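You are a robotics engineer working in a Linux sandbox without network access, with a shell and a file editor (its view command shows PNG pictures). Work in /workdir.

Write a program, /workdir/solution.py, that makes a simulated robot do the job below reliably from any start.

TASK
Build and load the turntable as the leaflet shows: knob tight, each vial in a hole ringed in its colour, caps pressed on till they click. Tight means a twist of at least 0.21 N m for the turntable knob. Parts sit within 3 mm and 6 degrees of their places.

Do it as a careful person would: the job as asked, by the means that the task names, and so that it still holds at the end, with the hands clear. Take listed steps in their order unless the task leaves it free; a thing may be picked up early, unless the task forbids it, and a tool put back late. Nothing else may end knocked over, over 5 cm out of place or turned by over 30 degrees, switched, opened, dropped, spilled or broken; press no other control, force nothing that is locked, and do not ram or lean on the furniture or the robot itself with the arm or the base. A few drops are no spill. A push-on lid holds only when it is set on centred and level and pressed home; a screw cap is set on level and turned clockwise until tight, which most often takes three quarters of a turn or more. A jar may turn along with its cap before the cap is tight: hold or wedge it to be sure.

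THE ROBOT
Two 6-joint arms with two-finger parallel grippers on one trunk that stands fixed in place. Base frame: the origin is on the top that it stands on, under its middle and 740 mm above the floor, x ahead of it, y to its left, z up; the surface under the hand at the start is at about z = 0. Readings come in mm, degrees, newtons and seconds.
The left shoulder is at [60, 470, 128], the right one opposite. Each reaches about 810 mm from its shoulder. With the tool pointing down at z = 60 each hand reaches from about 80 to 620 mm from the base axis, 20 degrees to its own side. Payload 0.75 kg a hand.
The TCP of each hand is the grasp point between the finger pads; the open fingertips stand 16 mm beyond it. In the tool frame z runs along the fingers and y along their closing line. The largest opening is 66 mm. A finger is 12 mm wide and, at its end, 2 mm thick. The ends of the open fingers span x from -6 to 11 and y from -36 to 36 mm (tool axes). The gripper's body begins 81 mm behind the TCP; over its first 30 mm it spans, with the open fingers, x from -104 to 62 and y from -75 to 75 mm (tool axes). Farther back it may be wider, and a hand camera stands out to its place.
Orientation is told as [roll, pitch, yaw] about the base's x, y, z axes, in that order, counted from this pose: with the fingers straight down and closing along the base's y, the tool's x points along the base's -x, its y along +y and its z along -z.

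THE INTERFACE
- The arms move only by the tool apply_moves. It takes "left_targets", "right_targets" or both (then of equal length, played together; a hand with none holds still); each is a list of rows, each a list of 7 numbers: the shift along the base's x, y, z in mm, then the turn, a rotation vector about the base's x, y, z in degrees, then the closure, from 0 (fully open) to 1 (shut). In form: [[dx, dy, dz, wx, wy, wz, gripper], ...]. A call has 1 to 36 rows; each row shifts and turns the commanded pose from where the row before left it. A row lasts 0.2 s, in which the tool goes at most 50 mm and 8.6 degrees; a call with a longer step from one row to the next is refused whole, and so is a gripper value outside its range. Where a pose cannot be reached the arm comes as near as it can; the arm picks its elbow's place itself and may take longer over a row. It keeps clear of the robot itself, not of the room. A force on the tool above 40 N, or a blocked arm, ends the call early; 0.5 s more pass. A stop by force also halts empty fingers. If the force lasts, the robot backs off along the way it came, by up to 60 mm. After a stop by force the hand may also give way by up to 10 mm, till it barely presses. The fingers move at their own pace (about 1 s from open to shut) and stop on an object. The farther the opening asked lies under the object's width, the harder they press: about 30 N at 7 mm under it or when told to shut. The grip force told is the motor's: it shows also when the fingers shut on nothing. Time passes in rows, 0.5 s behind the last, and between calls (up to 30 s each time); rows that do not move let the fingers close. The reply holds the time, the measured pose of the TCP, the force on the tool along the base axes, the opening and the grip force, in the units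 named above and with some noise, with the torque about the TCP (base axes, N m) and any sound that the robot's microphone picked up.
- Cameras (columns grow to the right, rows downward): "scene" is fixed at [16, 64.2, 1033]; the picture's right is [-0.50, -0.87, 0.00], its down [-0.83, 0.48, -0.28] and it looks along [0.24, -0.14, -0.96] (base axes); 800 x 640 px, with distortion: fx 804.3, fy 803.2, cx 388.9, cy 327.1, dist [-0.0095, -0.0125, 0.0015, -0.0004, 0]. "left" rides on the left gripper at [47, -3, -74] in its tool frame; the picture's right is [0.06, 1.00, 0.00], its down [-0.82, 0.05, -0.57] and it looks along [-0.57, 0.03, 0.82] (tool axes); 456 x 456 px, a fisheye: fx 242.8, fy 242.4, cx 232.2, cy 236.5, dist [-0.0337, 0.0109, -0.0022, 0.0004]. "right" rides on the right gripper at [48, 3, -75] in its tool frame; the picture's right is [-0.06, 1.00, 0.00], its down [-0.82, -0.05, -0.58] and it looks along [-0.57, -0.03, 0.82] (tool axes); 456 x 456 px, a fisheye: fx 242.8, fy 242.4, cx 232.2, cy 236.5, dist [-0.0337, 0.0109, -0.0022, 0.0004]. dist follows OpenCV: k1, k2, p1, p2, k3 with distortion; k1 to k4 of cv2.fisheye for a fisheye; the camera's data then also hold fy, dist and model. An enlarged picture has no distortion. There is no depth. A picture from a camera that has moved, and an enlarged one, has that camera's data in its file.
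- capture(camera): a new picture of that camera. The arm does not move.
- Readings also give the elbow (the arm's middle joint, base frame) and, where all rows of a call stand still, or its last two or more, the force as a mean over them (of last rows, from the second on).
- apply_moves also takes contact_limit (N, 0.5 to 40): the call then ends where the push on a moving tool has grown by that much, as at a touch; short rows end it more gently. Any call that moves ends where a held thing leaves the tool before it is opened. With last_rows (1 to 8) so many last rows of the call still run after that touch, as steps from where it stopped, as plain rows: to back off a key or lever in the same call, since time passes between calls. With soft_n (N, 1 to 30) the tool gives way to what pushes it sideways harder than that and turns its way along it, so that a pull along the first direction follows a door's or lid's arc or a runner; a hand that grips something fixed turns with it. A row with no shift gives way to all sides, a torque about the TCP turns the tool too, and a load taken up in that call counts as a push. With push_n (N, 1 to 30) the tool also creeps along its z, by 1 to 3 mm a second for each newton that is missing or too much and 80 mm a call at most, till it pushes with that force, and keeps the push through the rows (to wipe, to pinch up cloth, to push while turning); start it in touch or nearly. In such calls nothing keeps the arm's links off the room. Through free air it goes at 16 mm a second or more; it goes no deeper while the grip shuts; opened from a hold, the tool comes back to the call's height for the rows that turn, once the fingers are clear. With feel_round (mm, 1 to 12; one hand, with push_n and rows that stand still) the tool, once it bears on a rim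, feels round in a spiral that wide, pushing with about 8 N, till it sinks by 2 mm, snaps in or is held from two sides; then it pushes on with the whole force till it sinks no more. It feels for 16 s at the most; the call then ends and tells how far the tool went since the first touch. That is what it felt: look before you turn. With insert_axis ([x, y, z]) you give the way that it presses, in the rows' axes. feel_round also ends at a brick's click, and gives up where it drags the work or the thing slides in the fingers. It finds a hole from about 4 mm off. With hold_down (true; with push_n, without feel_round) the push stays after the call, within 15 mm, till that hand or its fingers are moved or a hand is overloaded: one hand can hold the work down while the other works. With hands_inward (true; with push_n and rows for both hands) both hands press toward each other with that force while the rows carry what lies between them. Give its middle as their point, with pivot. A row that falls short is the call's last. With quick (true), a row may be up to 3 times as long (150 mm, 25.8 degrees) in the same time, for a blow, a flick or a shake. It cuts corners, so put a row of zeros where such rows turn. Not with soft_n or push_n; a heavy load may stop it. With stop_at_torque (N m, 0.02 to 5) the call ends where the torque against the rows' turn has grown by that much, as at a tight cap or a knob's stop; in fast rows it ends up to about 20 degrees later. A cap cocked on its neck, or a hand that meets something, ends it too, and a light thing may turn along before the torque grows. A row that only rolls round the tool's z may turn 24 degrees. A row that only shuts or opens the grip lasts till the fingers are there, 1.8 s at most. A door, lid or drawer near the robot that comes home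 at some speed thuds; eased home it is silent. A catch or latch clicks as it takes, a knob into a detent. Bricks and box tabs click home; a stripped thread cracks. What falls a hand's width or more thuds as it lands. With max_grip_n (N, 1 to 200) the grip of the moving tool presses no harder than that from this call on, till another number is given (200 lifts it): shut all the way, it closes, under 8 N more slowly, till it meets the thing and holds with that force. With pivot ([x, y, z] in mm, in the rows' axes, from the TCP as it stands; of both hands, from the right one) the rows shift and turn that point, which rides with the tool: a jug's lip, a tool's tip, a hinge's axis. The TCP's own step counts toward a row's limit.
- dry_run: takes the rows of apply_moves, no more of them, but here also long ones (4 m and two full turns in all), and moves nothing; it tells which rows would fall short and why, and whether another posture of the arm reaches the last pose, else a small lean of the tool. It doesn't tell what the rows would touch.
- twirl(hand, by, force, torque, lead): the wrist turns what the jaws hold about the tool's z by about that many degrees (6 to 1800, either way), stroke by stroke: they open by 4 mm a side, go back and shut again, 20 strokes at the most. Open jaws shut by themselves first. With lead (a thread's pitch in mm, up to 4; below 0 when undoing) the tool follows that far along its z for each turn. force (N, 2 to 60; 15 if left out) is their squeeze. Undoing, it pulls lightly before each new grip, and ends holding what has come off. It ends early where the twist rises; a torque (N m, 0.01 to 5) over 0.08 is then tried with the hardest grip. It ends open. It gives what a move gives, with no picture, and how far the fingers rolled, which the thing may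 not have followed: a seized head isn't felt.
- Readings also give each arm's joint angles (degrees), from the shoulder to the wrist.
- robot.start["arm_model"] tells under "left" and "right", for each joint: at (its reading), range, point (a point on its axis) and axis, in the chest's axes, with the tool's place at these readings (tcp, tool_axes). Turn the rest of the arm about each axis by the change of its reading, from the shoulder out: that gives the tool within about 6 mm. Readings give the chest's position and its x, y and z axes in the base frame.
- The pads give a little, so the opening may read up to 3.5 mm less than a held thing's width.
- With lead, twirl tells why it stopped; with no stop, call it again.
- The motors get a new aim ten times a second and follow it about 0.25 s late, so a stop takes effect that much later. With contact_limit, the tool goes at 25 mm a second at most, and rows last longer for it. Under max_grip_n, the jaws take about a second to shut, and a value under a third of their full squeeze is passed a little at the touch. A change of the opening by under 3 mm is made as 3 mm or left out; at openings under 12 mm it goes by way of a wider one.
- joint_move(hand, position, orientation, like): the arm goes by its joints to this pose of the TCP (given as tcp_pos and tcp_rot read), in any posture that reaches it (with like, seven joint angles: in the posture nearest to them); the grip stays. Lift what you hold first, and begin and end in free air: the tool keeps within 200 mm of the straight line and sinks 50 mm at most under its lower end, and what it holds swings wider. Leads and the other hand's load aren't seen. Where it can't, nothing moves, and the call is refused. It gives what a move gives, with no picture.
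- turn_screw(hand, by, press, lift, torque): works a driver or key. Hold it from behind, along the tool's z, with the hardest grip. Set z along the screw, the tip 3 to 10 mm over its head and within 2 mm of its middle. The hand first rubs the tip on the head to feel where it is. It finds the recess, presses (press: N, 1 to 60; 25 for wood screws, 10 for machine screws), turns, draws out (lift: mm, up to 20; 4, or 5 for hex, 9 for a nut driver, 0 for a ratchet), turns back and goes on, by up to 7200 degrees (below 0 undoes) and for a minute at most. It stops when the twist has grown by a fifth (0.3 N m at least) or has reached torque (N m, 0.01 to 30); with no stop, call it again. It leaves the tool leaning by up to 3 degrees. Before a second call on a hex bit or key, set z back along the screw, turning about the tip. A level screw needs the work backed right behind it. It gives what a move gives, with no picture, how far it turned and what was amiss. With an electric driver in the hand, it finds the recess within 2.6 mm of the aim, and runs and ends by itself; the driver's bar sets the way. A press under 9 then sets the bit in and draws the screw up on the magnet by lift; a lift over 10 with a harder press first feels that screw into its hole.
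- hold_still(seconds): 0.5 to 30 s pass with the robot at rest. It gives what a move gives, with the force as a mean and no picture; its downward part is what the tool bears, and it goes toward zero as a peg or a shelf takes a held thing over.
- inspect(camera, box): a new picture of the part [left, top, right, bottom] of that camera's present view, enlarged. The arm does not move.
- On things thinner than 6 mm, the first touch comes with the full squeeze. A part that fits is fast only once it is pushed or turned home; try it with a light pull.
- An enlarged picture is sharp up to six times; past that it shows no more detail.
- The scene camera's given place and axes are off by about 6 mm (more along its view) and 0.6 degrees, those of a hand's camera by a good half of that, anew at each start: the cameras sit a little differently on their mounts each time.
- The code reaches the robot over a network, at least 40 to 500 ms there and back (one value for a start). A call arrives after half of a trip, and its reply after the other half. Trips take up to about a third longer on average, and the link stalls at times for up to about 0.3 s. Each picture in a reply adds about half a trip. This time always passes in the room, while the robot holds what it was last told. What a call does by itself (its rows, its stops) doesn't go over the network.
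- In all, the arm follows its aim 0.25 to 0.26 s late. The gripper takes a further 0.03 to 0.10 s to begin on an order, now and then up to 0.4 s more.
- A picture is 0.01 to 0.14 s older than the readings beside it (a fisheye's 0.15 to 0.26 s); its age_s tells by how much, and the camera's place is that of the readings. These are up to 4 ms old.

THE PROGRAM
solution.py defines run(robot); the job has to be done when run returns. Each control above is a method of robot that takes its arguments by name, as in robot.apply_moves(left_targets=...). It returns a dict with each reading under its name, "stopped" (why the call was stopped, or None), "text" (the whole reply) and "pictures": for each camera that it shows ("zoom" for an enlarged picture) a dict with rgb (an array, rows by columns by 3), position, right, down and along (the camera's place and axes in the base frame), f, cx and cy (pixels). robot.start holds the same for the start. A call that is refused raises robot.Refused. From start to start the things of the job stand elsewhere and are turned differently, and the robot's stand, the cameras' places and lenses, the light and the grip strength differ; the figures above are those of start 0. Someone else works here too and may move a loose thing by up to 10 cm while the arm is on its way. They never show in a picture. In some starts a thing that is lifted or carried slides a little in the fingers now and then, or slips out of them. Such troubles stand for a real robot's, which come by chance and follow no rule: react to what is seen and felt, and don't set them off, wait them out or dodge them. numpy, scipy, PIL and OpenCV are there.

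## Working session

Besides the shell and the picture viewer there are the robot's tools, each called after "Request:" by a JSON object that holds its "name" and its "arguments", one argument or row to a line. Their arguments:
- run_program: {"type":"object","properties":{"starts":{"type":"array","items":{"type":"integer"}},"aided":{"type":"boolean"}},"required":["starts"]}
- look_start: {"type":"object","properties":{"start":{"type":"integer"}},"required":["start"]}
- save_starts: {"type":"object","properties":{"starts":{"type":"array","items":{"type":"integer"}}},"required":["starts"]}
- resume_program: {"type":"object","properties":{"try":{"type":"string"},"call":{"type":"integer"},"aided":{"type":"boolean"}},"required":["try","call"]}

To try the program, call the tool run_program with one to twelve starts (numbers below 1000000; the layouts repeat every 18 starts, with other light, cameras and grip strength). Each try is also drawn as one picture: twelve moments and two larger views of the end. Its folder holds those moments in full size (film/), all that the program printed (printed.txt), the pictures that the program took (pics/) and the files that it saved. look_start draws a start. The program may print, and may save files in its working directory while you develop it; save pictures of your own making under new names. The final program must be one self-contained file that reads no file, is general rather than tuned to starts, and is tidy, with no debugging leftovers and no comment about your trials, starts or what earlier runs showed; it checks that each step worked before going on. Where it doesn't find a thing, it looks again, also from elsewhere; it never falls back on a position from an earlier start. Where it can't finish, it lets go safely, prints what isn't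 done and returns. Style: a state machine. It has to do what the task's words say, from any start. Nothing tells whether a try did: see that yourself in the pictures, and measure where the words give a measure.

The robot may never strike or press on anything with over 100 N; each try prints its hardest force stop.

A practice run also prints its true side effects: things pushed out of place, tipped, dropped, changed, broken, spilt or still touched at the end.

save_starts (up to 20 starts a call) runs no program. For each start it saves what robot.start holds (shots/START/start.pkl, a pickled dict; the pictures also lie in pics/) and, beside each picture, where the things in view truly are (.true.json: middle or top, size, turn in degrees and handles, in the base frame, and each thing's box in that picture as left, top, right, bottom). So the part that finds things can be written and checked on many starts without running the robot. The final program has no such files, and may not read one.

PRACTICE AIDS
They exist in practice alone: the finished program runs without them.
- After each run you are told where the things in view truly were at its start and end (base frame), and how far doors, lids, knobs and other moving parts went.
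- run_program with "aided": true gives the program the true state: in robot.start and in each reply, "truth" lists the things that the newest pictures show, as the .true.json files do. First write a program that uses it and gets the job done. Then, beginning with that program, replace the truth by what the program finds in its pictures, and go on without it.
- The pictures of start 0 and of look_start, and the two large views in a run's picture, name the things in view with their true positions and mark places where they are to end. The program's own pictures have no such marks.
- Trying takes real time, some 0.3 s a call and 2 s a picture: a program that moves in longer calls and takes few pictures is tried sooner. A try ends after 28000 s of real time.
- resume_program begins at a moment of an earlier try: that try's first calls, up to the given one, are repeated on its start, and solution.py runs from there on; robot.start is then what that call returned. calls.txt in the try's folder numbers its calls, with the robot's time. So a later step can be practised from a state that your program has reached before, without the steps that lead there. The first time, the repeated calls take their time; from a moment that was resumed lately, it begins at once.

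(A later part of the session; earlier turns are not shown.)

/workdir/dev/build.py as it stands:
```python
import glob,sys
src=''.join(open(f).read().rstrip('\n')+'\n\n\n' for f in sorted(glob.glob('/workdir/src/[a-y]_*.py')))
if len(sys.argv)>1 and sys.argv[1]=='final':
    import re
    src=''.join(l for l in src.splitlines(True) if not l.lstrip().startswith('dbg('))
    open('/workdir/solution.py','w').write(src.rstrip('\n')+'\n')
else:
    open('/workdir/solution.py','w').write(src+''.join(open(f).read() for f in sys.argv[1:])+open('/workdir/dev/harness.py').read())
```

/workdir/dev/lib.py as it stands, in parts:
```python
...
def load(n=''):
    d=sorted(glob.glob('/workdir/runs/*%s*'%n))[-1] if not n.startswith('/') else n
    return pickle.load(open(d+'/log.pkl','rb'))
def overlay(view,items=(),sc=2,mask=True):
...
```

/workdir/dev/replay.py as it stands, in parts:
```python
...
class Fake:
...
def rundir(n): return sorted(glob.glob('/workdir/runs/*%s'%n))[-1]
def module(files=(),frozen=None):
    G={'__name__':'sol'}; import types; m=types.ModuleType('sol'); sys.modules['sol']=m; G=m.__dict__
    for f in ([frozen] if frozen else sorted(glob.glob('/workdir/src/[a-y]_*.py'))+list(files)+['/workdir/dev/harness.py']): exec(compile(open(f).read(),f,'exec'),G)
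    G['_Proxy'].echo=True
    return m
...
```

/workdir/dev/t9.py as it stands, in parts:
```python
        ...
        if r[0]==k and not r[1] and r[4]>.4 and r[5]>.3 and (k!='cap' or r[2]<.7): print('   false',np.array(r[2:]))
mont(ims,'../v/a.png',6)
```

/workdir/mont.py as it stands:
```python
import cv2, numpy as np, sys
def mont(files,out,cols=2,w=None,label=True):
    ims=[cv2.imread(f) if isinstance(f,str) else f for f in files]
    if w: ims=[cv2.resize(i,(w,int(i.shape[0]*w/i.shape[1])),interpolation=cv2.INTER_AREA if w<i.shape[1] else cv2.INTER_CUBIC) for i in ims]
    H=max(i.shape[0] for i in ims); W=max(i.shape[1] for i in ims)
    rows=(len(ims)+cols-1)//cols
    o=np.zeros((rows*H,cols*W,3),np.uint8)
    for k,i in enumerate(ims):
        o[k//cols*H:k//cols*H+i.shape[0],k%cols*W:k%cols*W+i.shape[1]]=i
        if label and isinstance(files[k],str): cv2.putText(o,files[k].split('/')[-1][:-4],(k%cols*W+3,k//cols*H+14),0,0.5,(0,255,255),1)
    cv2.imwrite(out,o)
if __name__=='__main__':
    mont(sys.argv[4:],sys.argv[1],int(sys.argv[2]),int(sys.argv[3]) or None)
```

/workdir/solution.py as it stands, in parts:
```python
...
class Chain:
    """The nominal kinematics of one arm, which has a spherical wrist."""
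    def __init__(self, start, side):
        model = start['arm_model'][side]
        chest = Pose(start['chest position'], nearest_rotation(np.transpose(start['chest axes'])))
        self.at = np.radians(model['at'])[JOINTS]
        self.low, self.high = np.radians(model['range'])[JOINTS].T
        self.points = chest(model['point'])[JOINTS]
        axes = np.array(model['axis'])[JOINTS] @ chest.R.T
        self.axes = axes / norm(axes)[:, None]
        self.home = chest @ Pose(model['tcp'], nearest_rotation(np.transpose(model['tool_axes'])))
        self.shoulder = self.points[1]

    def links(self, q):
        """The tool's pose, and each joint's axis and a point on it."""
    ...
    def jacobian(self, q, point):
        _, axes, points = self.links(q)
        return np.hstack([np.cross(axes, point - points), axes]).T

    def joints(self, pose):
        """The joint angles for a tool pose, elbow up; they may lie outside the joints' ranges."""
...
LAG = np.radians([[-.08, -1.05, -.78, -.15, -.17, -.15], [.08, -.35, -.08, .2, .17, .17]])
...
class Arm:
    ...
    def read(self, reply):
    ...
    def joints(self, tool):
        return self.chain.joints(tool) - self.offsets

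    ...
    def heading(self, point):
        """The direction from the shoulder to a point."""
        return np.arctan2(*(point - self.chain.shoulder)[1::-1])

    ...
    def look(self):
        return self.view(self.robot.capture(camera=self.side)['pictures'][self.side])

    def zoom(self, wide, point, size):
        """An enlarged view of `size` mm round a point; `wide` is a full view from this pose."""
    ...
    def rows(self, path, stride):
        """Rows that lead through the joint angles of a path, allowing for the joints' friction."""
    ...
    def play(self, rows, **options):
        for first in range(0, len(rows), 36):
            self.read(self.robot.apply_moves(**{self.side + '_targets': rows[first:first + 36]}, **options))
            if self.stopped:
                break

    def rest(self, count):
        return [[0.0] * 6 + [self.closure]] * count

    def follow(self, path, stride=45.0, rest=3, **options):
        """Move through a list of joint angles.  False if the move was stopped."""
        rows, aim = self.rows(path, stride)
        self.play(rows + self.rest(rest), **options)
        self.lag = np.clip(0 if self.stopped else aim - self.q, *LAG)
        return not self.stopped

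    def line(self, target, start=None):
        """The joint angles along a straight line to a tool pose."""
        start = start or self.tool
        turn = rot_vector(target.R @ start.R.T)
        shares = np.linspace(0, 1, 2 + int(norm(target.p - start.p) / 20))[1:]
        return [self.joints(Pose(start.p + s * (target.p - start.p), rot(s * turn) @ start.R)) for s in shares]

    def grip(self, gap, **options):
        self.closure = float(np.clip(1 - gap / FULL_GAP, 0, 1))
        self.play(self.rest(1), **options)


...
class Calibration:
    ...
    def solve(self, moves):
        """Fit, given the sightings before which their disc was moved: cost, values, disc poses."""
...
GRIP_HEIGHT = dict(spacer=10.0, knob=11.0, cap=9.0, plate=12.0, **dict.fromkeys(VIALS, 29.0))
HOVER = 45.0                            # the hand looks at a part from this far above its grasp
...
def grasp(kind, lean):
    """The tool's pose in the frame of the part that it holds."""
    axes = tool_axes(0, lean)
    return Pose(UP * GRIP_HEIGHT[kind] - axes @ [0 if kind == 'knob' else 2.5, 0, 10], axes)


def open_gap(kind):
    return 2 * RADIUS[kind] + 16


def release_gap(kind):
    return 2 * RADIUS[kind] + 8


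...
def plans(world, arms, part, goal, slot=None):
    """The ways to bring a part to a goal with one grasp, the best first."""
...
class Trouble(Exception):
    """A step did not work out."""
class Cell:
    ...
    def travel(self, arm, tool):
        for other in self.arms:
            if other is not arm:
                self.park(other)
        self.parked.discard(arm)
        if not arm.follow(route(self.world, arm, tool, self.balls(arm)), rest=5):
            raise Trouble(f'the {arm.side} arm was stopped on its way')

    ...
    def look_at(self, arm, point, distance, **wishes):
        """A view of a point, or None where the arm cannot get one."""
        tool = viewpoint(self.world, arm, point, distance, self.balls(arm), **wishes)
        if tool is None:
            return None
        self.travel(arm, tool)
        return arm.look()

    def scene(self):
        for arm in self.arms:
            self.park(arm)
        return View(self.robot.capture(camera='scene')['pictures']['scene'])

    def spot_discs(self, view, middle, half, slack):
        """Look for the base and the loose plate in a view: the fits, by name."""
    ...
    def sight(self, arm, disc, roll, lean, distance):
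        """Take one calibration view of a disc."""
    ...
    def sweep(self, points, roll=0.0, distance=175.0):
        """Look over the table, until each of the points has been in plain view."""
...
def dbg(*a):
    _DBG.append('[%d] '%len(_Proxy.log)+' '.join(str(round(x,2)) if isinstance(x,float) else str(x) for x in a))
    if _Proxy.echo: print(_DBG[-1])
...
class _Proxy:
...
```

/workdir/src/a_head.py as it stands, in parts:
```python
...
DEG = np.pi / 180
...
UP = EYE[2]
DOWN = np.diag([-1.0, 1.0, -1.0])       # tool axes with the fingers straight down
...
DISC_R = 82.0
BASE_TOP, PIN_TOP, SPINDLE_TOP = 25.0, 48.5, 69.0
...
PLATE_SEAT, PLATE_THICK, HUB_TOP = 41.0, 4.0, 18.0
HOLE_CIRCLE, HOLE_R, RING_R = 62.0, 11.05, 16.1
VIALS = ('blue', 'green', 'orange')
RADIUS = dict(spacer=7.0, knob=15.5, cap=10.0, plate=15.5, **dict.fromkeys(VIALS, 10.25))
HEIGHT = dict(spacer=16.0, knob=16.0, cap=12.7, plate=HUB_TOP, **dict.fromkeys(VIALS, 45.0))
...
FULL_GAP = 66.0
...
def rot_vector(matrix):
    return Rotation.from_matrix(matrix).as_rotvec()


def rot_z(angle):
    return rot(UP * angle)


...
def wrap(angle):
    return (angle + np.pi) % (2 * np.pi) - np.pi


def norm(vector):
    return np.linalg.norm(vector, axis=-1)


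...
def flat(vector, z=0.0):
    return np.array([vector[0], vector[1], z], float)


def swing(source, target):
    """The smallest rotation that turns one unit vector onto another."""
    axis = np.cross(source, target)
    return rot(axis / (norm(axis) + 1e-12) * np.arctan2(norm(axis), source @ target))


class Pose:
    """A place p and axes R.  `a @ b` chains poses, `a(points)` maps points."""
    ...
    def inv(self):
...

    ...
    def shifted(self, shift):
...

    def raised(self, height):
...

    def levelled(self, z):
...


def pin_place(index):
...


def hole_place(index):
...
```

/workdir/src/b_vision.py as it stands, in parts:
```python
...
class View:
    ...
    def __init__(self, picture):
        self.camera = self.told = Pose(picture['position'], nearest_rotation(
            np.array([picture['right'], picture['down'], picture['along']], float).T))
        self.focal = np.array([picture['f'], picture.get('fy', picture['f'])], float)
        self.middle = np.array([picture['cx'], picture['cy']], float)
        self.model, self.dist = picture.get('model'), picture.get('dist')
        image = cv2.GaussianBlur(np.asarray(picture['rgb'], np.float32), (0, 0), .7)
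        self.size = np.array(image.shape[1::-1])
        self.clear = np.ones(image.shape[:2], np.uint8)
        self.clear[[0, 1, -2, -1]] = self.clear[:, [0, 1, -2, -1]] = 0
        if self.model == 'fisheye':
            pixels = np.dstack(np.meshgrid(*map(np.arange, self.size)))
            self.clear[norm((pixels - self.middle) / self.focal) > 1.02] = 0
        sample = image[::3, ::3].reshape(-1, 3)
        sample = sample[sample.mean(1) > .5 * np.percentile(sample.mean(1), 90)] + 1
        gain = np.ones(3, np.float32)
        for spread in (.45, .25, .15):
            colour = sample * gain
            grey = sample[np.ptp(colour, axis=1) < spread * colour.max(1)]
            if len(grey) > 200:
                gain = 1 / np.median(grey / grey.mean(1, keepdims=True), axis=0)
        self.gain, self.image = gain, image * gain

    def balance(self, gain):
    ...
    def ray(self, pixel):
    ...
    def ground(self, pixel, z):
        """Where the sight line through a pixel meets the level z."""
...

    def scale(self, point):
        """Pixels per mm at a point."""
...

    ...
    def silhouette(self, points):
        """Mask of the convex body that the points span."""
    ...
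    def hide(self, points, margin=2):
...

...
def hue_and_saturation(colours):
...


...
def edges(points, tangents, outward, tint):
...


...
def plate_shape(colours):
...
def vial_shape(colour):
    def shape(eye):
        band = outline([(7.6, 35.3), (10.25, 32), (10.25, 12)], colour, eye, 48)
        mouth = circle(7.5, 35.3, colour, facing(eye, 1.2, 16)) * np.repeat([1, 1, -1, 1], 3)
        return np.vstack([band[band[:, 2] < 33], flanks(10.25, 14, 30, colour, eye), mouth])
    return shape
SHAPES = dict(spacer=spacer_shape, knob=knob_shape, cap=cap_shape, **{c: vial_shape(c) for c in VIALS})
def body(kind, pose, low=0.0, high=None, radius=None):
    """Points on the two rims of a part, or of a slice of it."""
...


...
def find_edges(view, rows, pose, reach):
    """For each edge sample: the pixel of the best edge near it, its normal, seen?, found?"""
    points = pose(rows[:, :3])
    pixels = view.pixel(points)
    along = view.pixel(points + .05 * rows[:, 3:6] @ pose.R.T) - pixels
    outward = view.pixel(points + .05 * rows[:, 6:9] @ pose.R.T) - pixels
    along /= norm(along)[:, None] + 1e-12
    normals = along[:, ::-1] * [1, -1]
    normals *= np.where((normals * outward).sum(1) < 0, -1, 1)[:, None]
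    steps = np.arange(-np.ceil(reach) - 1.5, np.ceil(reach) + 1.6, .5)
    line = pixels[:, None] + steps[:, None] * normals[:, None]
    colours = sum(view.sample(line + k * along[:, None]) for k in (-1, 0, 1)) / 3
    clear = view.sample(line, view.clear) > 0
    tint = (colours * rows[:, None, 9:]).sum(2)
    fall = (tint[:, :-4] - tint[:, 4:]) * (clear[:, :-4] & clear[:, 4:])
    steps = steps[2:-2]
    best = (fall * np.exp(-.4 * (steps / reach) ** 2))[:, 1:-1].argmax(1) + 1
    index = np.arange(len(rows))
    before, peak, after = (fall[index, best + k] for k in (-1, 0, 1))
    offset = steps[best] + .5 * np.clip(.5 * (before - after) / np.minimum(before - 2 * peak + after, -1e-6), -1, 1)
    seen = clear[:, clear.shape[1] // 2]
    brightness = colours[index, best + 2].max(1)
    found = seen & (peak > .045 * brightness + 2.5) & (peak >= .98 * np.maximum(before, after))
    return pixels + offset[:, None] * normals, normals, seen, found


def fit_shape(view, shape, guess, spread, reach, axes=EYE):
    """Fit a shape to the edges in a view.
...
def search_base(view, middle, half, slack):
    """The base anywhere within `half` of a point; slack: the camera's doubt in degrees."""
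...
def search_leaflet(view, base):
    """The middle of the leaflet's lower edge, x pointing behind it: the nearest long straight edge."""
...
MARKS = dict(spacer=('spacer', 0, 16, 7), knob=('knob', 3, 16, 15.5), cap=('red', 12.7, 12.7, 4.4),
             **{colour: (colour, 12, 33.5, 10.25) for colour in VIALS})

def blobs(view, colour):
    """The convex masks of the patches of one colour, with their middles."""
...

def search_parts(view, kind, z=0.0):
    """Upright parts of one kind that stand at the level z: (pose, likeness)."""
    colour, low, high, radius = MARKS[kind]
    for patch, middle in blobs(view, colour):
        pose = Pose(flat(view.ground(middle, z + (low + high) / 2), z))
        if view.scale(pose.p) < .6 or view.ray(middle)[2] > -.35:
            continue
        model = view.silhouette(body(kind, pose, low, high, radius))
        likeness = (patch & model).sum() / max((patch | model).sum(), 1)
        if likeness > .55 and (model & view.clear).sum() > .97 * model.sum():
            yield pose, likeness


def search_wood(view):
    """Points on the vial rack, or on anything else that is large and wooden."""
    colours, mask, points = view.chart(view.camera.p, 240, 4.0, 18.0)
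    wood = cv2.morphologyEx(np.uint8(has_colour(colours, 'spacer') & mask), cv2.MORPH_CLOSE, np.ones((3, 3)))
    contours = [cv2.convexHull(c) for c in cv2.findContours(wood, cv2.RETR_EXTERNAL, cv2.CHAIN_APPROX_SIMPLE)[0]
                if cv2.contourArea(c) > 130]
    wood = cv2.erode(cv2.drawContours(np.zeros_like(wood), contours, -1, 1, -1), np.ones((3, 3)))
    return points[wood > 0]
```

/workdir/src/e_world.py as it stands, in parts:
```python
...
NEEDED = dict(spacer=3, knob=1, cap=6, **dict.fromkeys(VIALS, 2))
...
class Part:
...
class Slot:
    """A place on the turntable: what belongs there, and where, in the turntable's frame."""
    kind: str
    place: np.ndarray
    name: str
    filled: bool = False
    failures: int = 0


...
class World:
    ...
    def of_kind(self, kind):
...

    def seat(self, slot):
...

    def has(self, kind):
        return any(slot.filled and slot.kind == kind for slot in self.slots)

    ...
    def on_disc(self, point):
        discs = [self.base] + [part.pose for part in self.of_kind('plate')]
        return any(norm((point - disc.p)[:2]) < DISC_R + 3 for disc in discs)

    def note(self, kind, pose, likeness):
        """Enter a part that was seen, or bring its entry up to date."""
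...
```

View /workdir/v/a.png

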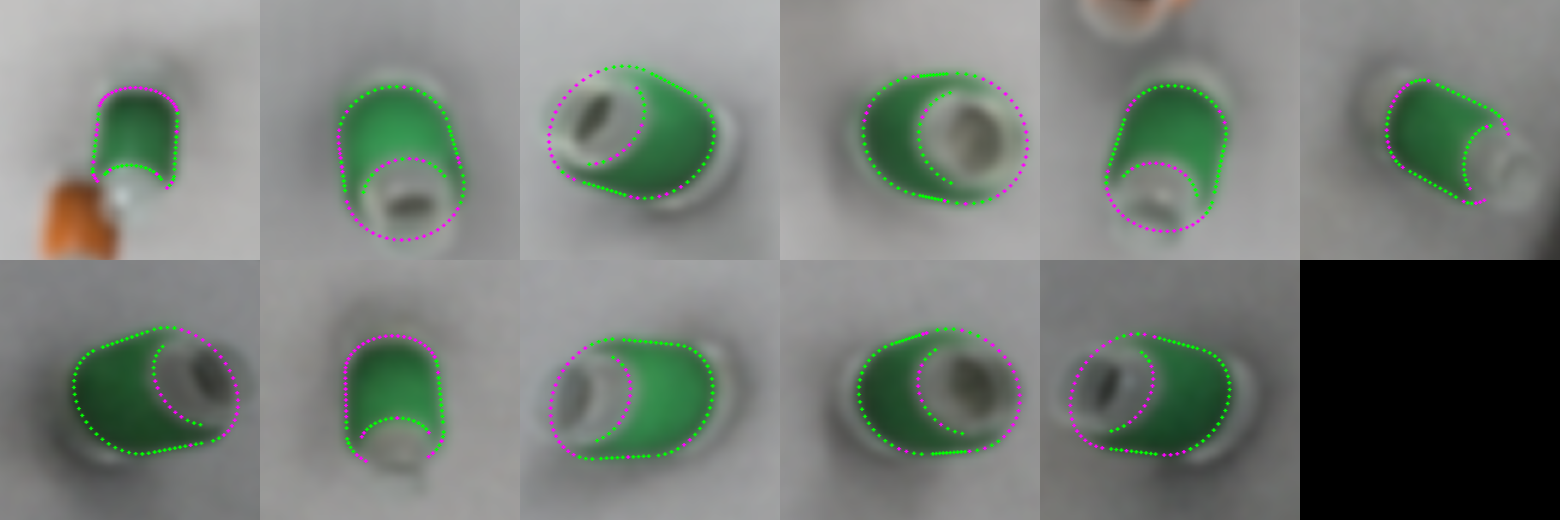

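```bash
cd /workdir && python3 - <<'EOF'
s=open('src/b_vision.py').read()
s=s.replace('''    tint = (colours * rows[:, None, 9:]).sum(2)
    fall = (tint[:, :-4] - tint[:, 4:]) * (clear[:, :-4] & clear[:, 4:])
''','''    change = colours[:, :-4] - colours[:, 4:]
    fall = np.minimum(.58 * norm(change), 4 * (change * rows[:, None, 9:]).sum(2)) * (clear[:, :-4] & clear[:, 4:])
''')
old=s[s.index('def search_parts'):s.index('def search_wood')]
new='''def search_parts(view, kind):
    """Parts of one kind that stand upright on the bare table: (pose, likeness)."""
    colour, low, high, radius = MARKS[kind]
    for patch, middle in blobs(view, colour):
        pose = Pose(flat(view.ground(middle, (low + high) / 2)))
        if view.scale(pose.p) < .6 or view.ray(middle)[2] > -.25:
            continue
        model = view.silhouette(body(kind, pose, low, high, radius))
        overlap = (patch & model).sum() / max((patch | model).sum(), 1)
        if overlap < .4 or patch.sum() > 1.35 * model.sum() or (model & view.clear).sum() < .97 * model.sum():
            continue
        fit = fit_shape(view, SHAPES[kind], pose, [5, 5, .1, .01, .01, .01], 3)
        whole = view.silhouette(body(kind, fit.pose))
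        border = cv2.dilate(whole, np.ones((13, 13))) - cv2.dilate(whole, np.ones((7, 7)))
        colours = view.image[(border & view.clear) > 0]
        bare = (hue_and_saturation(colours)[1] < .16) & (colours.max(1) > .5 * view.level)
        if fit.share > .35 and len(bare) and bare.mean() > .55:
            yield fit.pose, (overlap + fit.share) / 2 * bare.mean()


'''
s=s.replace(old,new).replace("(colour, 12, 33.5, 10.25)","(colour, 12, 29, 10.25)")
s=s.replace('''        self.gain, self.image = gain, image * gain
''','''        self.gain, self.image, self.level = gain, image * gain, np.median(sample)
''')
s=s.replace("return np.vstack([band[band[:, 2] < 33], flanks","return np.vstack([band[band[:, 2] < 13], flanks")
open('src/b_vision.py','w').write(s)
s=open('src/e_world.py').read()
s=s.replace("< DISC_R + 3 for disc","< DISC_R + 5 for disc")
s=s.replace('''    def has(self, kind):''','''    def lay_out(self):
        """List the turntable's places in the order of the leaflet."""
        holes = [(index, colour, hole_place(index)) for index, colour in enumerate(self.colours) if colour]
        self.slots = [Slot('spacer', pin_place(index), f'spacer {index + 1}') for index in range(3)]
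        self.slots += [Slot('plate', UP * PLATE_SEAT, 'hole plate'), Slot('knob', UP * (PLATE_SEAT + HUB_TOP), 'knob')]
        self.slots += [Slot(colour, flat(place, BASE_TOP), f'vial in hole {index + 1}') for index, colour, place in holes]
        self.slots += [Slot('cap', flat(place, CAP_SEAT), f'cap in hole {index + 1}') for index, _, place in holes]

    def has(self, kind):''')
open('src/e_world.py','w').write(s)
s=open('src/a_head.py').read()
s=s.replace("VIALS = (","CAP_SEAT = 60.0\nVIALS = (")
open('src/a_head.py','w').write(s)
EOF
cat > src/h_skills.py <<'EOF'
# ---------------------------------------------------------------- taking and putting

# Height above the table at which the foot of a part first meets what guides it.
ENTRY = dict(spacer=PIN_TOP, plate=SPINDLE_TOP, knob=SPINDLE_TOP, cap=BASE_TOP + 45,
             **dict.fromkeys(VIALS, PLATE_SEAT + PLATE_THICK))


@dataclass
class Held:
    arm: Arm
    kind: str
    pose: Pose          # of the part, in the tool frame
    gap: float


class Hands(Cell):
    """What the hands do with the parts."""

    def shape(self, kind):
        return plate_shape(self.world.colours) if kind == 'plate' else SHAPES[kind]

    def locate(self, arm, part):
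        """The exact pose of a loose part near where it was last seen, or None."""
        view = arm.look()
        if part.kind == 'plate':
            fit = fit_shape(view, self.shape('plate'), part.pose, [9, 9, 1.5, .5, .5, 3], 5)
            dbg('locate plate', fit.pose.p - part.pose.p, fit.share, fit.count)
            return fit.pose if fit.share > .6 else None
        self.note(view)
        poses = [pose for pose, _ in search_parts(view, part.kind) if norm(pose.p - part.pose.p) < 16]
        if not poses:
            return None
        close = arm.zoom(view, poses[0]([0, 0, HEIGHT[part.kind] / 2]), 70)
        fit = fit_shape(close, SHAPES[part.kind], poses[0], [3, 3, .8, .3, .3, .01], 1.5)
        dbg('locate', part.kind, fit.pose.p - poses[0].p, fit.share, fit.count)
        return fit.pose if fit.share > .5 else None

    def take(self, plan, part):
        arm, kind = plan.arm, part.kind
        hand = Pose(R=rot_z(plan.take_yaw)) @ grasp(kind, plan.lean)
        arm.closure = 0.0
        self.travel(arm, (part.pose @ hand).raised(HOVER))
        pose = self.locate(arm, part)
        if pose is None:
            raise Trouble(f'the {kind} is not where it was')
        part.pose = pose if kind == 'plate' else Pose(pose.p)
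        tool = part.pose @ hand
        arm.closure = 1 - open_gap(kind) / FULL_GAP
        arm.follow([arm.joints(tool.raised(HOVER - 15))], rest=2)
        arm.follow(arm.line(tool.raised(5)), stride=8, contact_limit=8)
        for _ in range(3):
            arm.follow(arm.line(tool), stride=4, rest=5, contact_limit=8)
            error = (arm.tool @ hand.inv)(UP * GRIP_HEIGHT[kind]) - part.pose(UP * GRIP_HEIGHT[kind])
            dbg('take error', error, arm.stopped, arm.force)
            if norm(error) < 1.3:
                break
        arm.grip(0)
        hold = arm.tool.inv @ part.pose
        hold = Pose(hold.p, swing(hold.R[:, 2], hold.R[:, 2] * [1, 0, 1] / norm(hold.R[::2, 2])) @ hold.R)
        hold.p[1] = 0
        self.held = Held(arm, kind, hold, arm.gap)
        dbg('gripped', arm.gap, arm.squeeze, hold.p)
        self.world.parts.remove(part)
        part.pose = part.pose.levelled(0)
        arm.follow(arm.line(arm.tool.raised(HOVER)), stride=20, rest=4)
        dbg('lifted', arm.gap, arm.squeeze, arm.force, arm.text[arm.text.find('chest axes'):][70:])

    def measure_hold(self, wide):
        held, arm = self.held, self.held.arm
        guess = arm.tool @ held.pose
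        view = wide if held.kind == 'plate' else arm.zoom(wide, guess([0, 0, HEIGHT[held.kind] / 2]), 60)
        across = arm.tool.R[:, 1]
        axes = np.c_[np.cross(across, guess.R[:, 2]), across, guess.R[:, 2]]
        fit = fit_shape(view, self.shape(held.kind), guess, [2, .7, 2, 1, 5, 2 if held.kind == 'plate' else .01], 2.5, axes)
        dbg('hold', (fit.pose.p - guess.p) @ axes, rot_vector(fit.pose.R @ guess.R.T) @ axes / DEG, fit.share, fit.count)
        if fit.share > .5:
            held.pose = arm.tool.inv @ fit.pose

    def mask(self, view):
        """Hide the parts that stand in the way of the turntable's edges."""
        for slot in self.world.slots:
            if slot.filled and slot.kind != 'plate' and not (slot.kind == 'spacer' and self.world.has('plate')):
                view.hide(body(slot.kind, self.world.seat(slot), low=20 if slot.kind in VIALS else 0), 3)
        if self.held and self.held.kind != 'plate':
            view.hide(body(self.held.kind, self.held.arm.tool @ self.held.pose), 4)

    def fit_turntable(self, view, reach):
        world = self.world
        self.mask(view)
        if world.has('plate'):
            lift = Pose(UP * PLATE_SEAT)
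            fit = fit_shape(view, self.shape('plate'), world.base @ lift, [6, 6, 1.5, .4, .4, 3], reach)
            fit.pose = fit.pose @ lift.inv
        else:
            fit = fit_shape(view, base_shape, world.base, [6, 6, 1, .3, .3, 3], reach)
        dbg('turntable', fit.pose.p - world.base.p, rot_vector(fit.pose.R @ world.base.R.T) / DEG, fit.share, fit.count)
        return fit

    def overview(self, arm, axes):
        world = self.world
        point = flat(world.base.p, PLATE_SEAT if world.has('plate') else BASE_TOP)
        lean = np.arcsin(axes[:, 2] @ np.cross(axes[:, 1], UP))
        roll = wrap(np.arctan2(-axes[0, 1], axes[1, 1]) - arm.heading(point))
        view = self.look_at(arm, point, 125, roll=roll, lean=lean)
        world.base = world.base.levelled(0)
        fit = self.fit_turntable(view, 5)
        if fit.share < .6:
            found = search_base(view, world.base.p, 150, 1)
            if not found:
                raise Trouble('turntable lost')
            fit = found
        world.base = fit.pose

    def align(self, arm, goal, drop):
        """Stand so that the shoulder alone, sinking by `drop`, brings the held part's foot to the goal."""
        hold = self.held.pose
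        ideal = arm.joints(goal @ hold.inv)
        sink = np.eye(6)[1] / -arm.chain.jacobian(ideal, goal.p)[2, 1]
        for attempt in range(9):
            q = arm.q
            for _ in range(2):
                q = q + sink * ((arm.pose(q) @ hold).p[2] - goal.p[2])
            landing = arm.pose(q) @ hold
            miss, turn = (goal.p - landing.p)[:2], norm(rot_vector(goal.R @ landing.R.T))
            dbg('align', miss, turn / DEG, (arm.tool @ hold).p[2] - goal.p[2])
            if norm(miss) < .4 and turn < 1.2 * DEG or attempt == 8:
                return q
            if turn > 1.2 * DEG or norm(miss) > 2.5:
                target = ideal - drop * sink
            else:
                target = arm.q.copy()
                wrist = arm.chain.jacobian(q, landing.p)[:2, 3:5]
                step = np.linalg.solve(wrist, miss)
                target[3:5] += np.where(norm(wrist.T) * np.abs(step) > .22, step, 0)
            arm.follow([target], rest=5)


EOF
cat > dev/e7.py <<'EOF'
def survey(c, robot):
    w=c.world
    v=c.scene(); f=c.spot_discs(v,[300,50],300,1); dbg('scene',list(f))
    w.leaflet=search_leaflet(v,w.base.p); b0=w.base.p
    L,R=c.arms
    if not w.of_kind('plate'): w.parts.append(Part('plate',Pose([300,230,0])))
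    for arm,disc,views in ((R,'base',((0,0,150),(70,0,130),(-70,15,130),(20,-19,140),(-20,27,130))),(L,'plate',((0,0,150),(70,0,130),(-70,15,130),(20,-19,140))),(L,'base',((0,27,130),))):
        for r,l,d in views:
            c.sight(arm,disc,r,l,d)
    w.base=c.calibration.discs['base']; w.of_kind('plate')[0].pose=c.calibration.discs['plate']
    if norm(w.base.p-b0)<25: w.leaflet=w.leaflet.shifted(w.base.p-b0)
    c.sweep([np.array([x,y,0.]) for x in range(-30,650,50) for y in range(-560,420,50) if x<480 or y<250])
    dbg('cal',c.calibration.cost,np.degrees(L.offsets),np.degrees(R.offsets),{k:len(w.of_kind(k)) for k in NEEDED})
    w.lay_out()
def sound(a): return a.text[a.text.find('chest axes'):].split('\n',1)[-1].replace('\n',' ')[:300] if '\n' in a.text[a.text.find('chest axes'):] else ''
def put(c,plan,slot,seen=False):
    w=c.world; arm=plan.arm; kind=slot.kind
    def goal(): return (w.seat(slot)@Pose(R=rot_z(plan.put_yaw if kind!='plate' else 0))).raised(ENTRY[kind]-slot.place[2])
    if kind!='plate':
        h=c.held.pose; c.held.pose=Pose(h.p,h.R@rot_z(plan.take_yaw))
        c.overview(arm,(goal()@c.held.pose.inv).R)
    c.travel(arm,(goal()@c.held.pose.inv).raised(14))
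    wide=arm.look()
    if kind!='plate':
        import copy; v=copy.deepcopy(wide); f=c.fit_turntable(v,2)
        if f.share>.6 and f.count>50: w.base=f.pose
    c.measure_hold(wide)
    g=goal(); q=c.align(arm,g,7)
    hold=c.held.pose; foot=lambda: w.seat(slot).inv((arm.tool@hold).p)
    arm.follow([q+(q-arm.q)*.3],stride=3,rest=3,contact_limit=8); dbg('entry',foot(),arm.stopped,arm.force,sound(arm))
    if kind not in('cap','knob'):
        t=arm.tool.raised(-foot()[2]-2)
        arm.follow(arm.line(t),stride=4,rest=3,contact_limit=8); dbg('seat',foot(),arm.stopped,arm.force,sound(arm))
        if foot()[2]>4:
            arm.play(arm.rest(4),push_n=8,feel_round=4,insert_axis=[0,0,-1]); arm.lag=LAG.mean(0); dbg('feel',foot(),arm.stopped,arm.force,sound(arm))
    elif kind=='knob':
        arm.follow(arm.line(arm.tool.raised(-6)),stride=2,rest=3,contact_limit=6); dbg('seat',foot(),arm.stopped,arm.force,sound(arm))
        arm.zoom(wide,(arm.tool@hold).p,120)
        for i in range(3):
            arm.read(c.robot.twirl(hand=arm.side,by=1500,force=25,torque=.3,lead=1.25)); dbg('twirl',foot(),arm.stopped,arm.force,arm.torque,arm.text[:arm.text.find('t: ')],sound(arm))
            c.fit_turntable(arm.look(),5)
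            if 'tight' in arm.text or 'twist' in arm.text: break
    else:
        for i in range(6):
            arm.follow(arm.line(arm.tool.raised(-5)),stride=2,rest=3,contact_limit=15); dbg('press',foot(),arm.stopped,arm.force,sound(arm))
            if 'click' in arm.text: break
    arm.grip(release_gap(kind)); c.held=None; slot.filled=True
    arm.follow(arm.line(arm.tool.raised(45)),stride=15,rest=3); dbg('left',arm.stopped,sound(arm))
def run(robot):
    c=Hands(robot); survey(c,robot); w=c.world
    for slot in w.slots[:4]:
        best=[]
        for p in w.of_kind(slot.kind):
            if p.likeness>.5: best+=[(pl,p) for pl in plans(w,c.arms,p,w.seat(slot),slot)[:1]]
        if not best: print('no plan',slot.name); break
        plan,p=min(best,key=lambda b:b[0].cost); dbg('==',slot.name,plan.arm.side,plan.lean/DEG,plan.cost,p.pose.p)
        if slot.kind=='plate':
            c.overview(plan.arm,(w.seat(slot)@Pose(R=rot_z(plan.put_yaw))@grasp('plate',plan.lean)).R)
        c.take(plan,p); put(c,plan,slot)
    c.overview(c.arms[1],DOWN)
EOF
python3 dev/build.py dev/e7.py && python3 -c "import ast;ast.parse(open('solution.py').read())"
```

```text
(no output)
```

Request:
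{"name": "run_program", "arguments": {
  "starts": [3,14]
}}

```text
start 3: the program ran to its end; ended at 350 s after 149 calls; force stops 0; side effects: none; picture: runs/010_start3/film.png
truly, at the start (base frame, mm): turntable base middle [281.0, -23.0, 35.0], turned -88.0 degrees; brass spacer middle [222.0, 181.0, 8.0], turned -58.0 degrees; brass spacer middle [-13.0, 128.0, 8.0], turned 43.0 degrees; brass spacer middle [269.0, 99.0, 8.0], turned 136.0 degrees; hole plate middle [352.0, 225.0, 9.0], turned 7.0 degrees; blue banded vial middle [233.0, -186.0, 23.0], turned 134.0 degrees; orange banded vial middle [154.0, 149.0, 23.0], turned -12.0 degrees; green banded vial middle [93.0, -155.0, 23.0], turned -8.0 degrees; orange banded vial middle [366.0, -326.0, 23.0], turned 25.0 degrees; green banded vial middle [418.0, -90.0, 23.0], turned -116.0 degrees; blue banded vial middle [142.0, -138.0, 23.0], turned 133.0 degrees; turntable knob middle [95.0, 284.0, 8.0], turned 117.0 degrees; snap cap middle [544.0, -183.0, 6.0], turned 23.0 degrees; snap cap middle [416.0, 14.0, 6.0], turned -166.0 degrees; snap cap middle [312.0, -321.0, 6.0], turned 160.0 degrees; snap cap middle [50.0, -104.0, 6.0], turned 61.0 degrees
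truly, at the end (base frame, mm): turntable base middle [280.0, -22.0, 35.0], turned -87.0 degrees; brass spacer middle [268.0, 10.0, 32.0], turned 94.0 degrees; hole plate middle [280.0, -21.0, 49.0], turned -87.0 degrees; blue banded vial middle [233.0, -186.0, 23.0], turned 134.0 degrees; orange banded vial middle [154.0, 149.0, 23.0], turned -12.0 degrees; green banded vial middle [93.0, -155.0, 23.0], turned -8.0 degrees; orange banded vial middle [366.0, -326.0, 23.0], turned 25.0 degrees; green banded vial middle [418.0, -90.0, 23.0], turned -116.0 degrees; blue banded vial middle [142.0, -138.0, 23.0], turned 133.0 degrees; turntable knob middle [95.0, 284.0, 8.0], turned 117.0 degrees; snap cap middle [544.0, -183.0, 6.0], turned 23.0 degrees; snap cap middle [416.0, 14.0, 6.0], turned -166.0 degrees; snap cap middle [312.0, -321.0, 6.0], turned 160.0 degrees; snap cap middle [50.0, -104.0, 6.0], turned 61.0 degrees; snap cap middle [116.0, -22.0, 6.0], turned -152.0 degrees; snap cap middle [79.0, -305.0, 6.0], turned 9.0 degrees
calls 149 real 140

start 14: the program ran to its end; ended at 352 s after 164 calls; force stops 0; side effects: none; picture: runs/010_start14/film.png
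truly, at the start (base frame, mm): turntable base middle [281.0, 36.0, 35.0], turned -100.0 degrees; brass spacer middle [114.0, 142.0, 8.0], turned 61.0 degrees; brass spacer middle [218.0, 168.0, 8.0], turned -156.0 degrees; brass spacer middle [406.0, 108.0, 8.0], turned 89.0 degrees; hole plate middle [249.0, 293.0, 9.0], turned 98.0 degrees; blue banded vial middle [321.0, -85.0, 23.0], turned -1.0 degrees; orange banded vial middle [261.0, -232.0, 23.0], turned 169.0 degrees; green banded vial middle [209.0, -191.0, 23.0], turned -105.0 degrees; orange banded vial middle [464.0, -320.0, 23.0], turned -80.0 degrees; green banded vial middle [70.0, -211.0, 23.0], turned -169.0 degrees; blue banded vial middle [107.0, -147.0, 23.0], turned -140.0 degrees; turntable knob middle [131.0, 61.0, 8.0], turned 51.0 degrees; snap cap middle [422.0, 155.0, 6.0], turned -94.0 degrees; snap cap middle [262.0, -189.0, 6.0], turned -167.0 degrees; snap cap middle [284.0, -288.0, 6.0], turned 70.0 degrees; snap cap middle [451.0, -265.0, 6.0], turned -20.0 degrees
truly, at the end (base frame, mm): turntable base middle [281.0, 36.0, 35.0], turned -100.0 degrees; brass spacer middle [314.0, 30.0, 32.0], turned 149.0 degrees; brass spacer middle [264.0, 6.0, 32.0], turned 146.0 degrees; brass spacer middle [275.0, 70.0, 32.0], turned 78.0 degrees; hole plate middle [280.0, 37.0, 49.0], turned -100.0 degrees; blue banded vial middle [321.0, -85.0, 23.0], turned -1.0 degrees; orange banded vial middle [261.0, -232.0, 23.0], turned 169.0 degrees; green banded vial middle [209.0, -191.0, 23.0], turned -105.0 degrees; orange banded vial middle [464.0, -320.0, 23.0], turned -80.0 degrees; green banded vial middle [70.0, -211.0, 23.0], turned -169.0 degrees; blue banded vial middle [107.0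, -147.0, 23.0], turned -140.0 degrees; turntable knob middle [131.0, 61.0, 8.0], turned 51.0 degrees; snap cap middle [422.0, 155.0, 6.0], turned -94.0 degrees; snap cap middle [262.0, -189.0, 6.0], turned -167.0 degrees; snap cap middle [284.0, -288.0, 6.0], turned 70.0 degrees; snap cap middle [451.0, -265.0, 6.0], turned -20.0 degrees
calls 164 real 134
```

```bash
cd /workdir
cat runs/010_start3/dbg.txt | cut -c1-200
```

```text
[3] scene ['base', 'plate']
[62] cal 24.05 [-0.36  0.08  0.22  1.14 -0.00  2.51] [-0.47  0.07 -0.01  0.15  1.50  2.50] {'spacer': 3, 'knob': 1, 'cap': 5, 'blue': 2, 'green': 2, 'orange': 2}
[62] == spacer 1 left 0.0 0.11 [221.75 179.16  -0.00]
[66] locate spacer [0.21 0.24 1.34] 0.75 88
[69] take error [-1.79  1.57 -3.49] None [-1.70  2.70  0.70]
[70] take error [-1.56 -0.43 -3.20] None [ 0.30  0.30 -1.00]
[71] take error [ 0.11  0.75 -1.80] None [-0.40 -0.40 -1.80]
[72] gripped 12.8 33.2 [ 2.27  0.00 18.58]
[73] lifted 12.8 32.9 [ 0.90  0.40 -2.30] 
[75] turntable [0.20 1.39 0.70] [ 0.05  0.19 -0.08] 0.98 138
[77] turntable [-0.25 -0.98 -0.10] [ 0.07 -0.01 -0.37] 0.98 95
[78] hold [ 0.08  0.41 -0.01] [-0.17  0.28  0.00] 0.96 55
[78] align [ 1.84 -3.78] 1.62 13.76
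[79] align [-1.37  0.20] 0.21 8.99
[80] align [-0.19 -0.33] 0.21 8.71
[81] entry [-0.15 -0.53 19.16] None [-1.40  3.50  1.00] 
[82] seat [-0.24 -0.55  1.28] stopped in row 8 (left hand): the force on the tool changed by as much as was asked; the commanded pose now lies on the row's line, as far along as the tool got [-1.60  4
[84] left None 
[84] == spacer 2 left 0.0 0.19 [268.01  95.04   0.00]
[87] locate spacer [0.11 0.14 1.01] 0.82 88
[90] take error [ 1.47 -0.68  0.92] None [-0.60  0.00  1.80]
[91] take error [ 0.53 -0.68 -0.24] None [-1.40  1.00 -0.20]
[92] gripped 12.2 33.0 [ 2.15  0.00 18.67]
[93] lifted 12.2 33.1 [ 0.20 -0.70 -1.70] 
[95] turntable [-0.60  0.60  0.78] [-0.03  0.04  0.17] 0.98 137
[97] turntable [ 0.10 -0.52 -0.23] [-0.03 -0.01  0.00] 0.97 72
[98] hold [-0.03  0.28  0.40] [0.00 0.15 0.00] 0.94 54
[98] align [ 0.32 -0.39] 1.74 9.75
[99] align [ 0.41 -0.28] 0.39 -1.39
[100] align [0.39 0.82] 0.85 -0.94
[101] align [-0.48 -0.58] 0.9 -0.47
[102] align [ 0.30 -0.10] 0.78 0.14
[103] entry [ 0.31  0.07 24.15] None [ 1.90 -2.20 -1.30] 
[104] seat [ 0.02 -0.19  5.43] None [ 1.50 -2.70  1.20] 
[105] feel [-2.70 -0.74 -3.22] None [-5.80  1.80 13.90] 
[107] left None 
[107] == spacer 3 left 0.0 0.03 [-15.81 125.89  -0.00]
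[111] locate spacer [0.37 0.08 2.25] 0.7 88
[114] take error [-0.59  0.15 -0.40] None [0.10 0.10 0.80]
[115] gripped 12.2 33.4 [ 1.92  0.00 18.39]
[116] lifted 12.2 32.8 [ 0.20 -1.20 -2.20] 
[118] turntable [ 1.56 -1.96  0.06] [ 0.06  0.01 -4.00] 0.77 39
[120] turntable [-1.93  2.77  0.87] [-0.07  0.04  0.28] 0.73 92
[121] hold [-0.13  0.33  1.68] [ 0.10 -0.27  0.00] 0.9 52
[121] align [ 0.90 -1.24] 1.57 20.29
[122] align [-0.73 -0.84] 0.29 1.56
[123] align [-0.30 -0.35] 0.28 1.37
[124] align [-0.30 -0.24] 0.31 1.27
[125] entry [ 1.22  0.47 21.20] None [-1.40  1.90  1.30] 
[126] seat [ 1.61  0.94 -0.39] stopped in row 8 (left hand): the force on the tool changed by as much as was asked; the commanded pose now lies on the row's line, as far along as the tool got [ 0.30 -
[128] left None 
[128] == hole plate left 0.0 0.21 [350.72 224.36   0.00]
[130] turntable [0.76 0.73 0.71] [0.04 0.17 4.63] 0.97 135
[132] locate plate [ 0.05 -0.48  0.09] 0.99 248
[135] take error [-0.47  0.41 -2.27] None [-0.80  0.90  1.20]
[136] take error [-0.07  0.21 -1.87] None [-0.70 -0.60 -1.30]
[137] take error [-0.17  0.96 -1.39] None [ 0.20  0.60 -1.30]
[138] gripped 29.1 33.1 [ 2.51  0.00 21.19]
[139] lifted 29.1 33.1 [-0.30 -0.40 -3.30] 
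[141] hold [-0.20  0.15  0.30] [-0.20  0.01 -0.02] 0.94 172
[141] align [2.96 0.39] 1.86 15.94
[142] align [0.32 0.18] 0.38 4.91
[143] entry [ 0.02 -0.73 25.83] None [-2.00  1.80 -0.20] 
[144] seat [ 0.63 -0.35  0.23] stopped in row 12 (left hand): the force on the tool changed by as much as was asked; the commanded pose now lies on the row's line, as far along as the tool got [-0.60 
[146] left None 
[149] turntable [-0.43 -0.76  0.12] [-0.11  0.16  0.08] 0.76 274
```

```bash
cd /workdir/dev && cat > fits.py <<'EOF'
# usage: fits.py run experiment first last [cols width]: overlays of the fits made in calls first..last (frozen code of that run)
from replay import *
import lib
d=rundir(sys.argv[1]); a,b=int(sys.argv[2]),int(sys.argv[3])
m=module(frozen=d+'/solution.py'); ims=[]
old=m.fit_shape
def fs(v,shape,g,sp,reach,*k,**kw):
    f=old(v,shape,g,sp,reach,*k,**kw); fr=sys._getframe(1).f_code.co_name; n=len(m._Proxy.log)
    if a<=n<=b and not fr.startswith('search') and (len(sys.argv)<7 or fr in sys.argv[6]):
        lib.find_edges=m.find_edges; im=lib.overlay(v,[(shape,f.pose)],1); cv2.putText(im,'%d %s %.2f'%(n,fr,f.share),(4,16),0,.5,(0,255,255)); ims.append(im)
    return f
m.fit_shape=fs
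play(m,d,b+1)
mont(ims,'../v/a.png',int(sys.argv[4]) if len(sys.argv)>4 else 4,int(sys.argv[5]) if len(sys.argv)>5 else 400)
EOF
python3 fits.py 010_start3 108 150 3 456
python3 - <<'EOF'
from lib import *
X=[]
for d in sorted(glob.glob('/workdir/runs/008*')):
    st,L=load(d)
    for h in ('left','right'):
        prev=None; K=Chain(st,h)
        for l in L:
            if l['h']!=h or l['tag']!='still': continue
            if prev is not None:
                P,ax,pt=K.links(l['q']); w=P([0,0,-150])
                X.append(np.r_[(l['qc']-prev)/DEG,(l['qc']-l['q'])/DEG,norm((w-pt[1])[:2]),norm((w-pt[2])[:2])])
            prev=l['qc']
X=np.array(X)
for j,c in ((1,12),(2,13)):
    for s in (1,-1):
        k=X[:,j]*s>3; A=np.c_[np.ones(k.sum()),X[k,c]/100]; x=np.linalg.lstsq(A,X[k,6+j],rcond=None)[0]; print(j,s,k.sum(),x,np.std(A@x-X[k,6+j]).round(2),X[k,c].min(),X[k,c].max())
EOF
```

```text
calls 149 real 14
1 1 24 [ 0.30 -0.14] 0.13 326.1548725274061 532.6423829028104
1 -1 60 [ 0.26 -0.43] 0.11 221.6954637962569 511.1851775428629
2 1 54 [-0.42  0.11] 0.15 288.73431848083425 299.4411021856684
2 -1 30 [ 1.50 -0.79] 0.23 278.02008955794287 299.03930965527013
```

View /workdir/v/a.png

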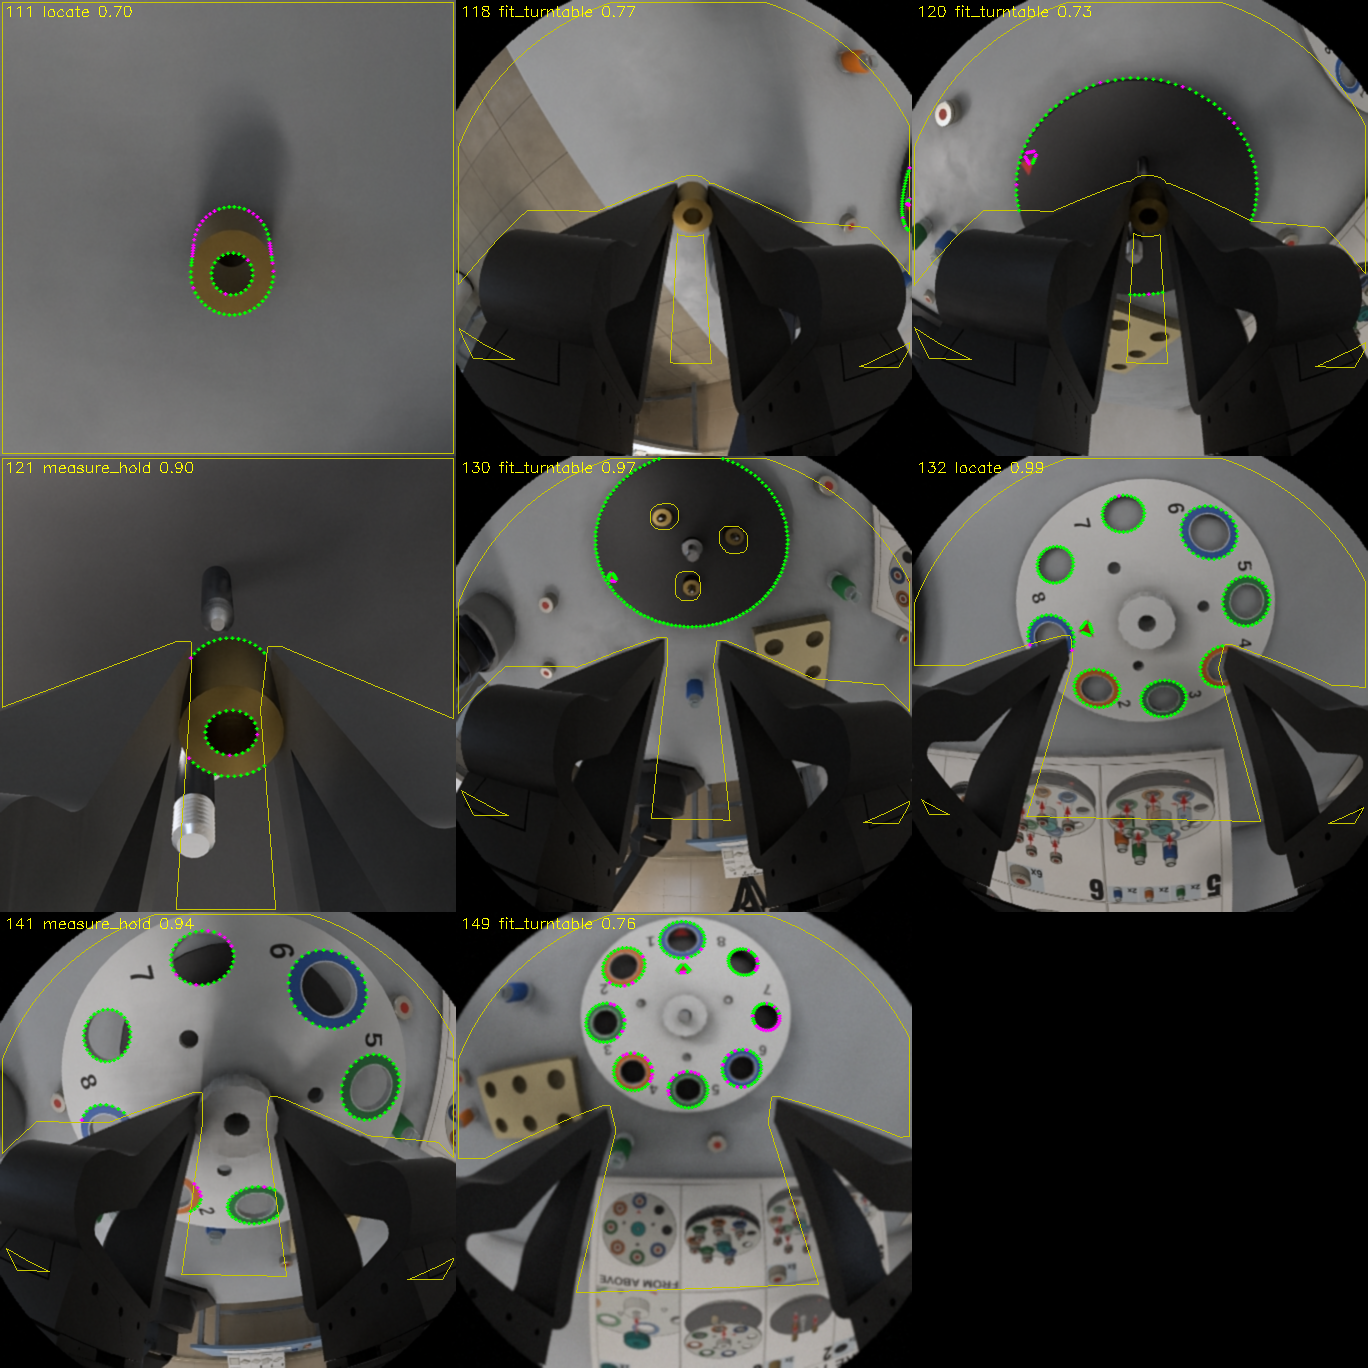

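```bash
cd /workdir/dev && cat > calls.py <<'EOF'
from replay import *
import re
np.set_printoptions(precision=1,suppress=True,linewidth=220)
f=Fake(rundir(sys.argv[1]))
def extra(t): return ' | '.join(l for l in t.split('\n') if not re.match(r'(t|(left|right)_[a-z_ ]+|chest \w+):',l) and 'joints allow' not in l)
for i,(n,k,r) in enumerate(f.log,1):
    if isinstance(r,str): print(i,n,r[:200]); continue
    h='left' if 'left_targets' in k or k.get('hand')=='left' else 'right'
    inr=len(sys.argv)>3 and int(sys.argv[2])<=i<=int(sys.argv[3])
    if n in('capture','inspect'):
        if inr: print(i,n,os.path.basename(f.pic[i-1]))
        continue
    x=extra(r['text'])
    if inr or (len(sys.argv)==2 and x and 'changed by as much' not in x):
        rows=np.array(k.get(h+'_targets',[[0]*7])); print(i,n,h[0],len(rows),rows[:,:3].sum(0),{a:b for a,b in k.items() if 'targets' not in a and a!='hand'} or '',r.get('t'),r.get(h+'_tcp_pos'),'F',r.get(h+'_contact_force'),r.get(h+'_finger_gap'),x[:420])
EOF
python3 calls.py 010_start3; python3 calls.py 010_start14;  python3 calls.py 010_start3 116 119
```

```text
105 apply_moves l 4 [0. 0. 0.] {'push_n': 8, 'feel_round': 4, 'insert_axis': [0, 0, -1]} 245.1 [317.7, -24.2, 42.6] F [-5.8, 1.8, 13.9] 12.2 the left tool went since the first touch: [2.7, 0.9, -3.1]
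108 apply_moves l 36 [-348.8  141.1   46.4]  258.0 [-15.8, 122.0, 155.8] F [-0.5, -0.4, 1.6] 65.8 left hand out of reach, approached as far as the arm can: row 36 (row 36: the arm would meet the robot's body; short by 16.0 mm and 0.0 degrees)
117 apply_moves l 35 [ 302.8 -157.8   86.5]  273.9 [-15.0, 122.3, 135.8] F [0.6, -0.3, -2.2] 12.2 left hand out of reach, approached as far as the arm can: row 4 (row 4: the arm would meet the robot's body; short by 7.0 mm and 0.0 degrees)
116 apply_moves l 8 [-0.3 -3.2 52.4]  272.0 [-16.1, 123.0, 64.2] F [0.2, -1.2, -2.2] 12.2 
117 apply_moves l 35 [ 302.8 -157.8   86.5]  273.9 [-15.0, 122.3, 135.8] F [0.6, -0.3, -2.2] 12.2 left hand out of reach, approached as far as the arm can: row 4 (row 4: the arm would meet the robot's body; short by 7.0 mm and 0.0 degrees)
118 capture 146_left.png
119 apply_moves l 36 [ 288.  -116.9  -55.5]  282.7 [269.3, 4.7, 88.4] F [-0.4, -0.3, 0.8] 12.2 
```

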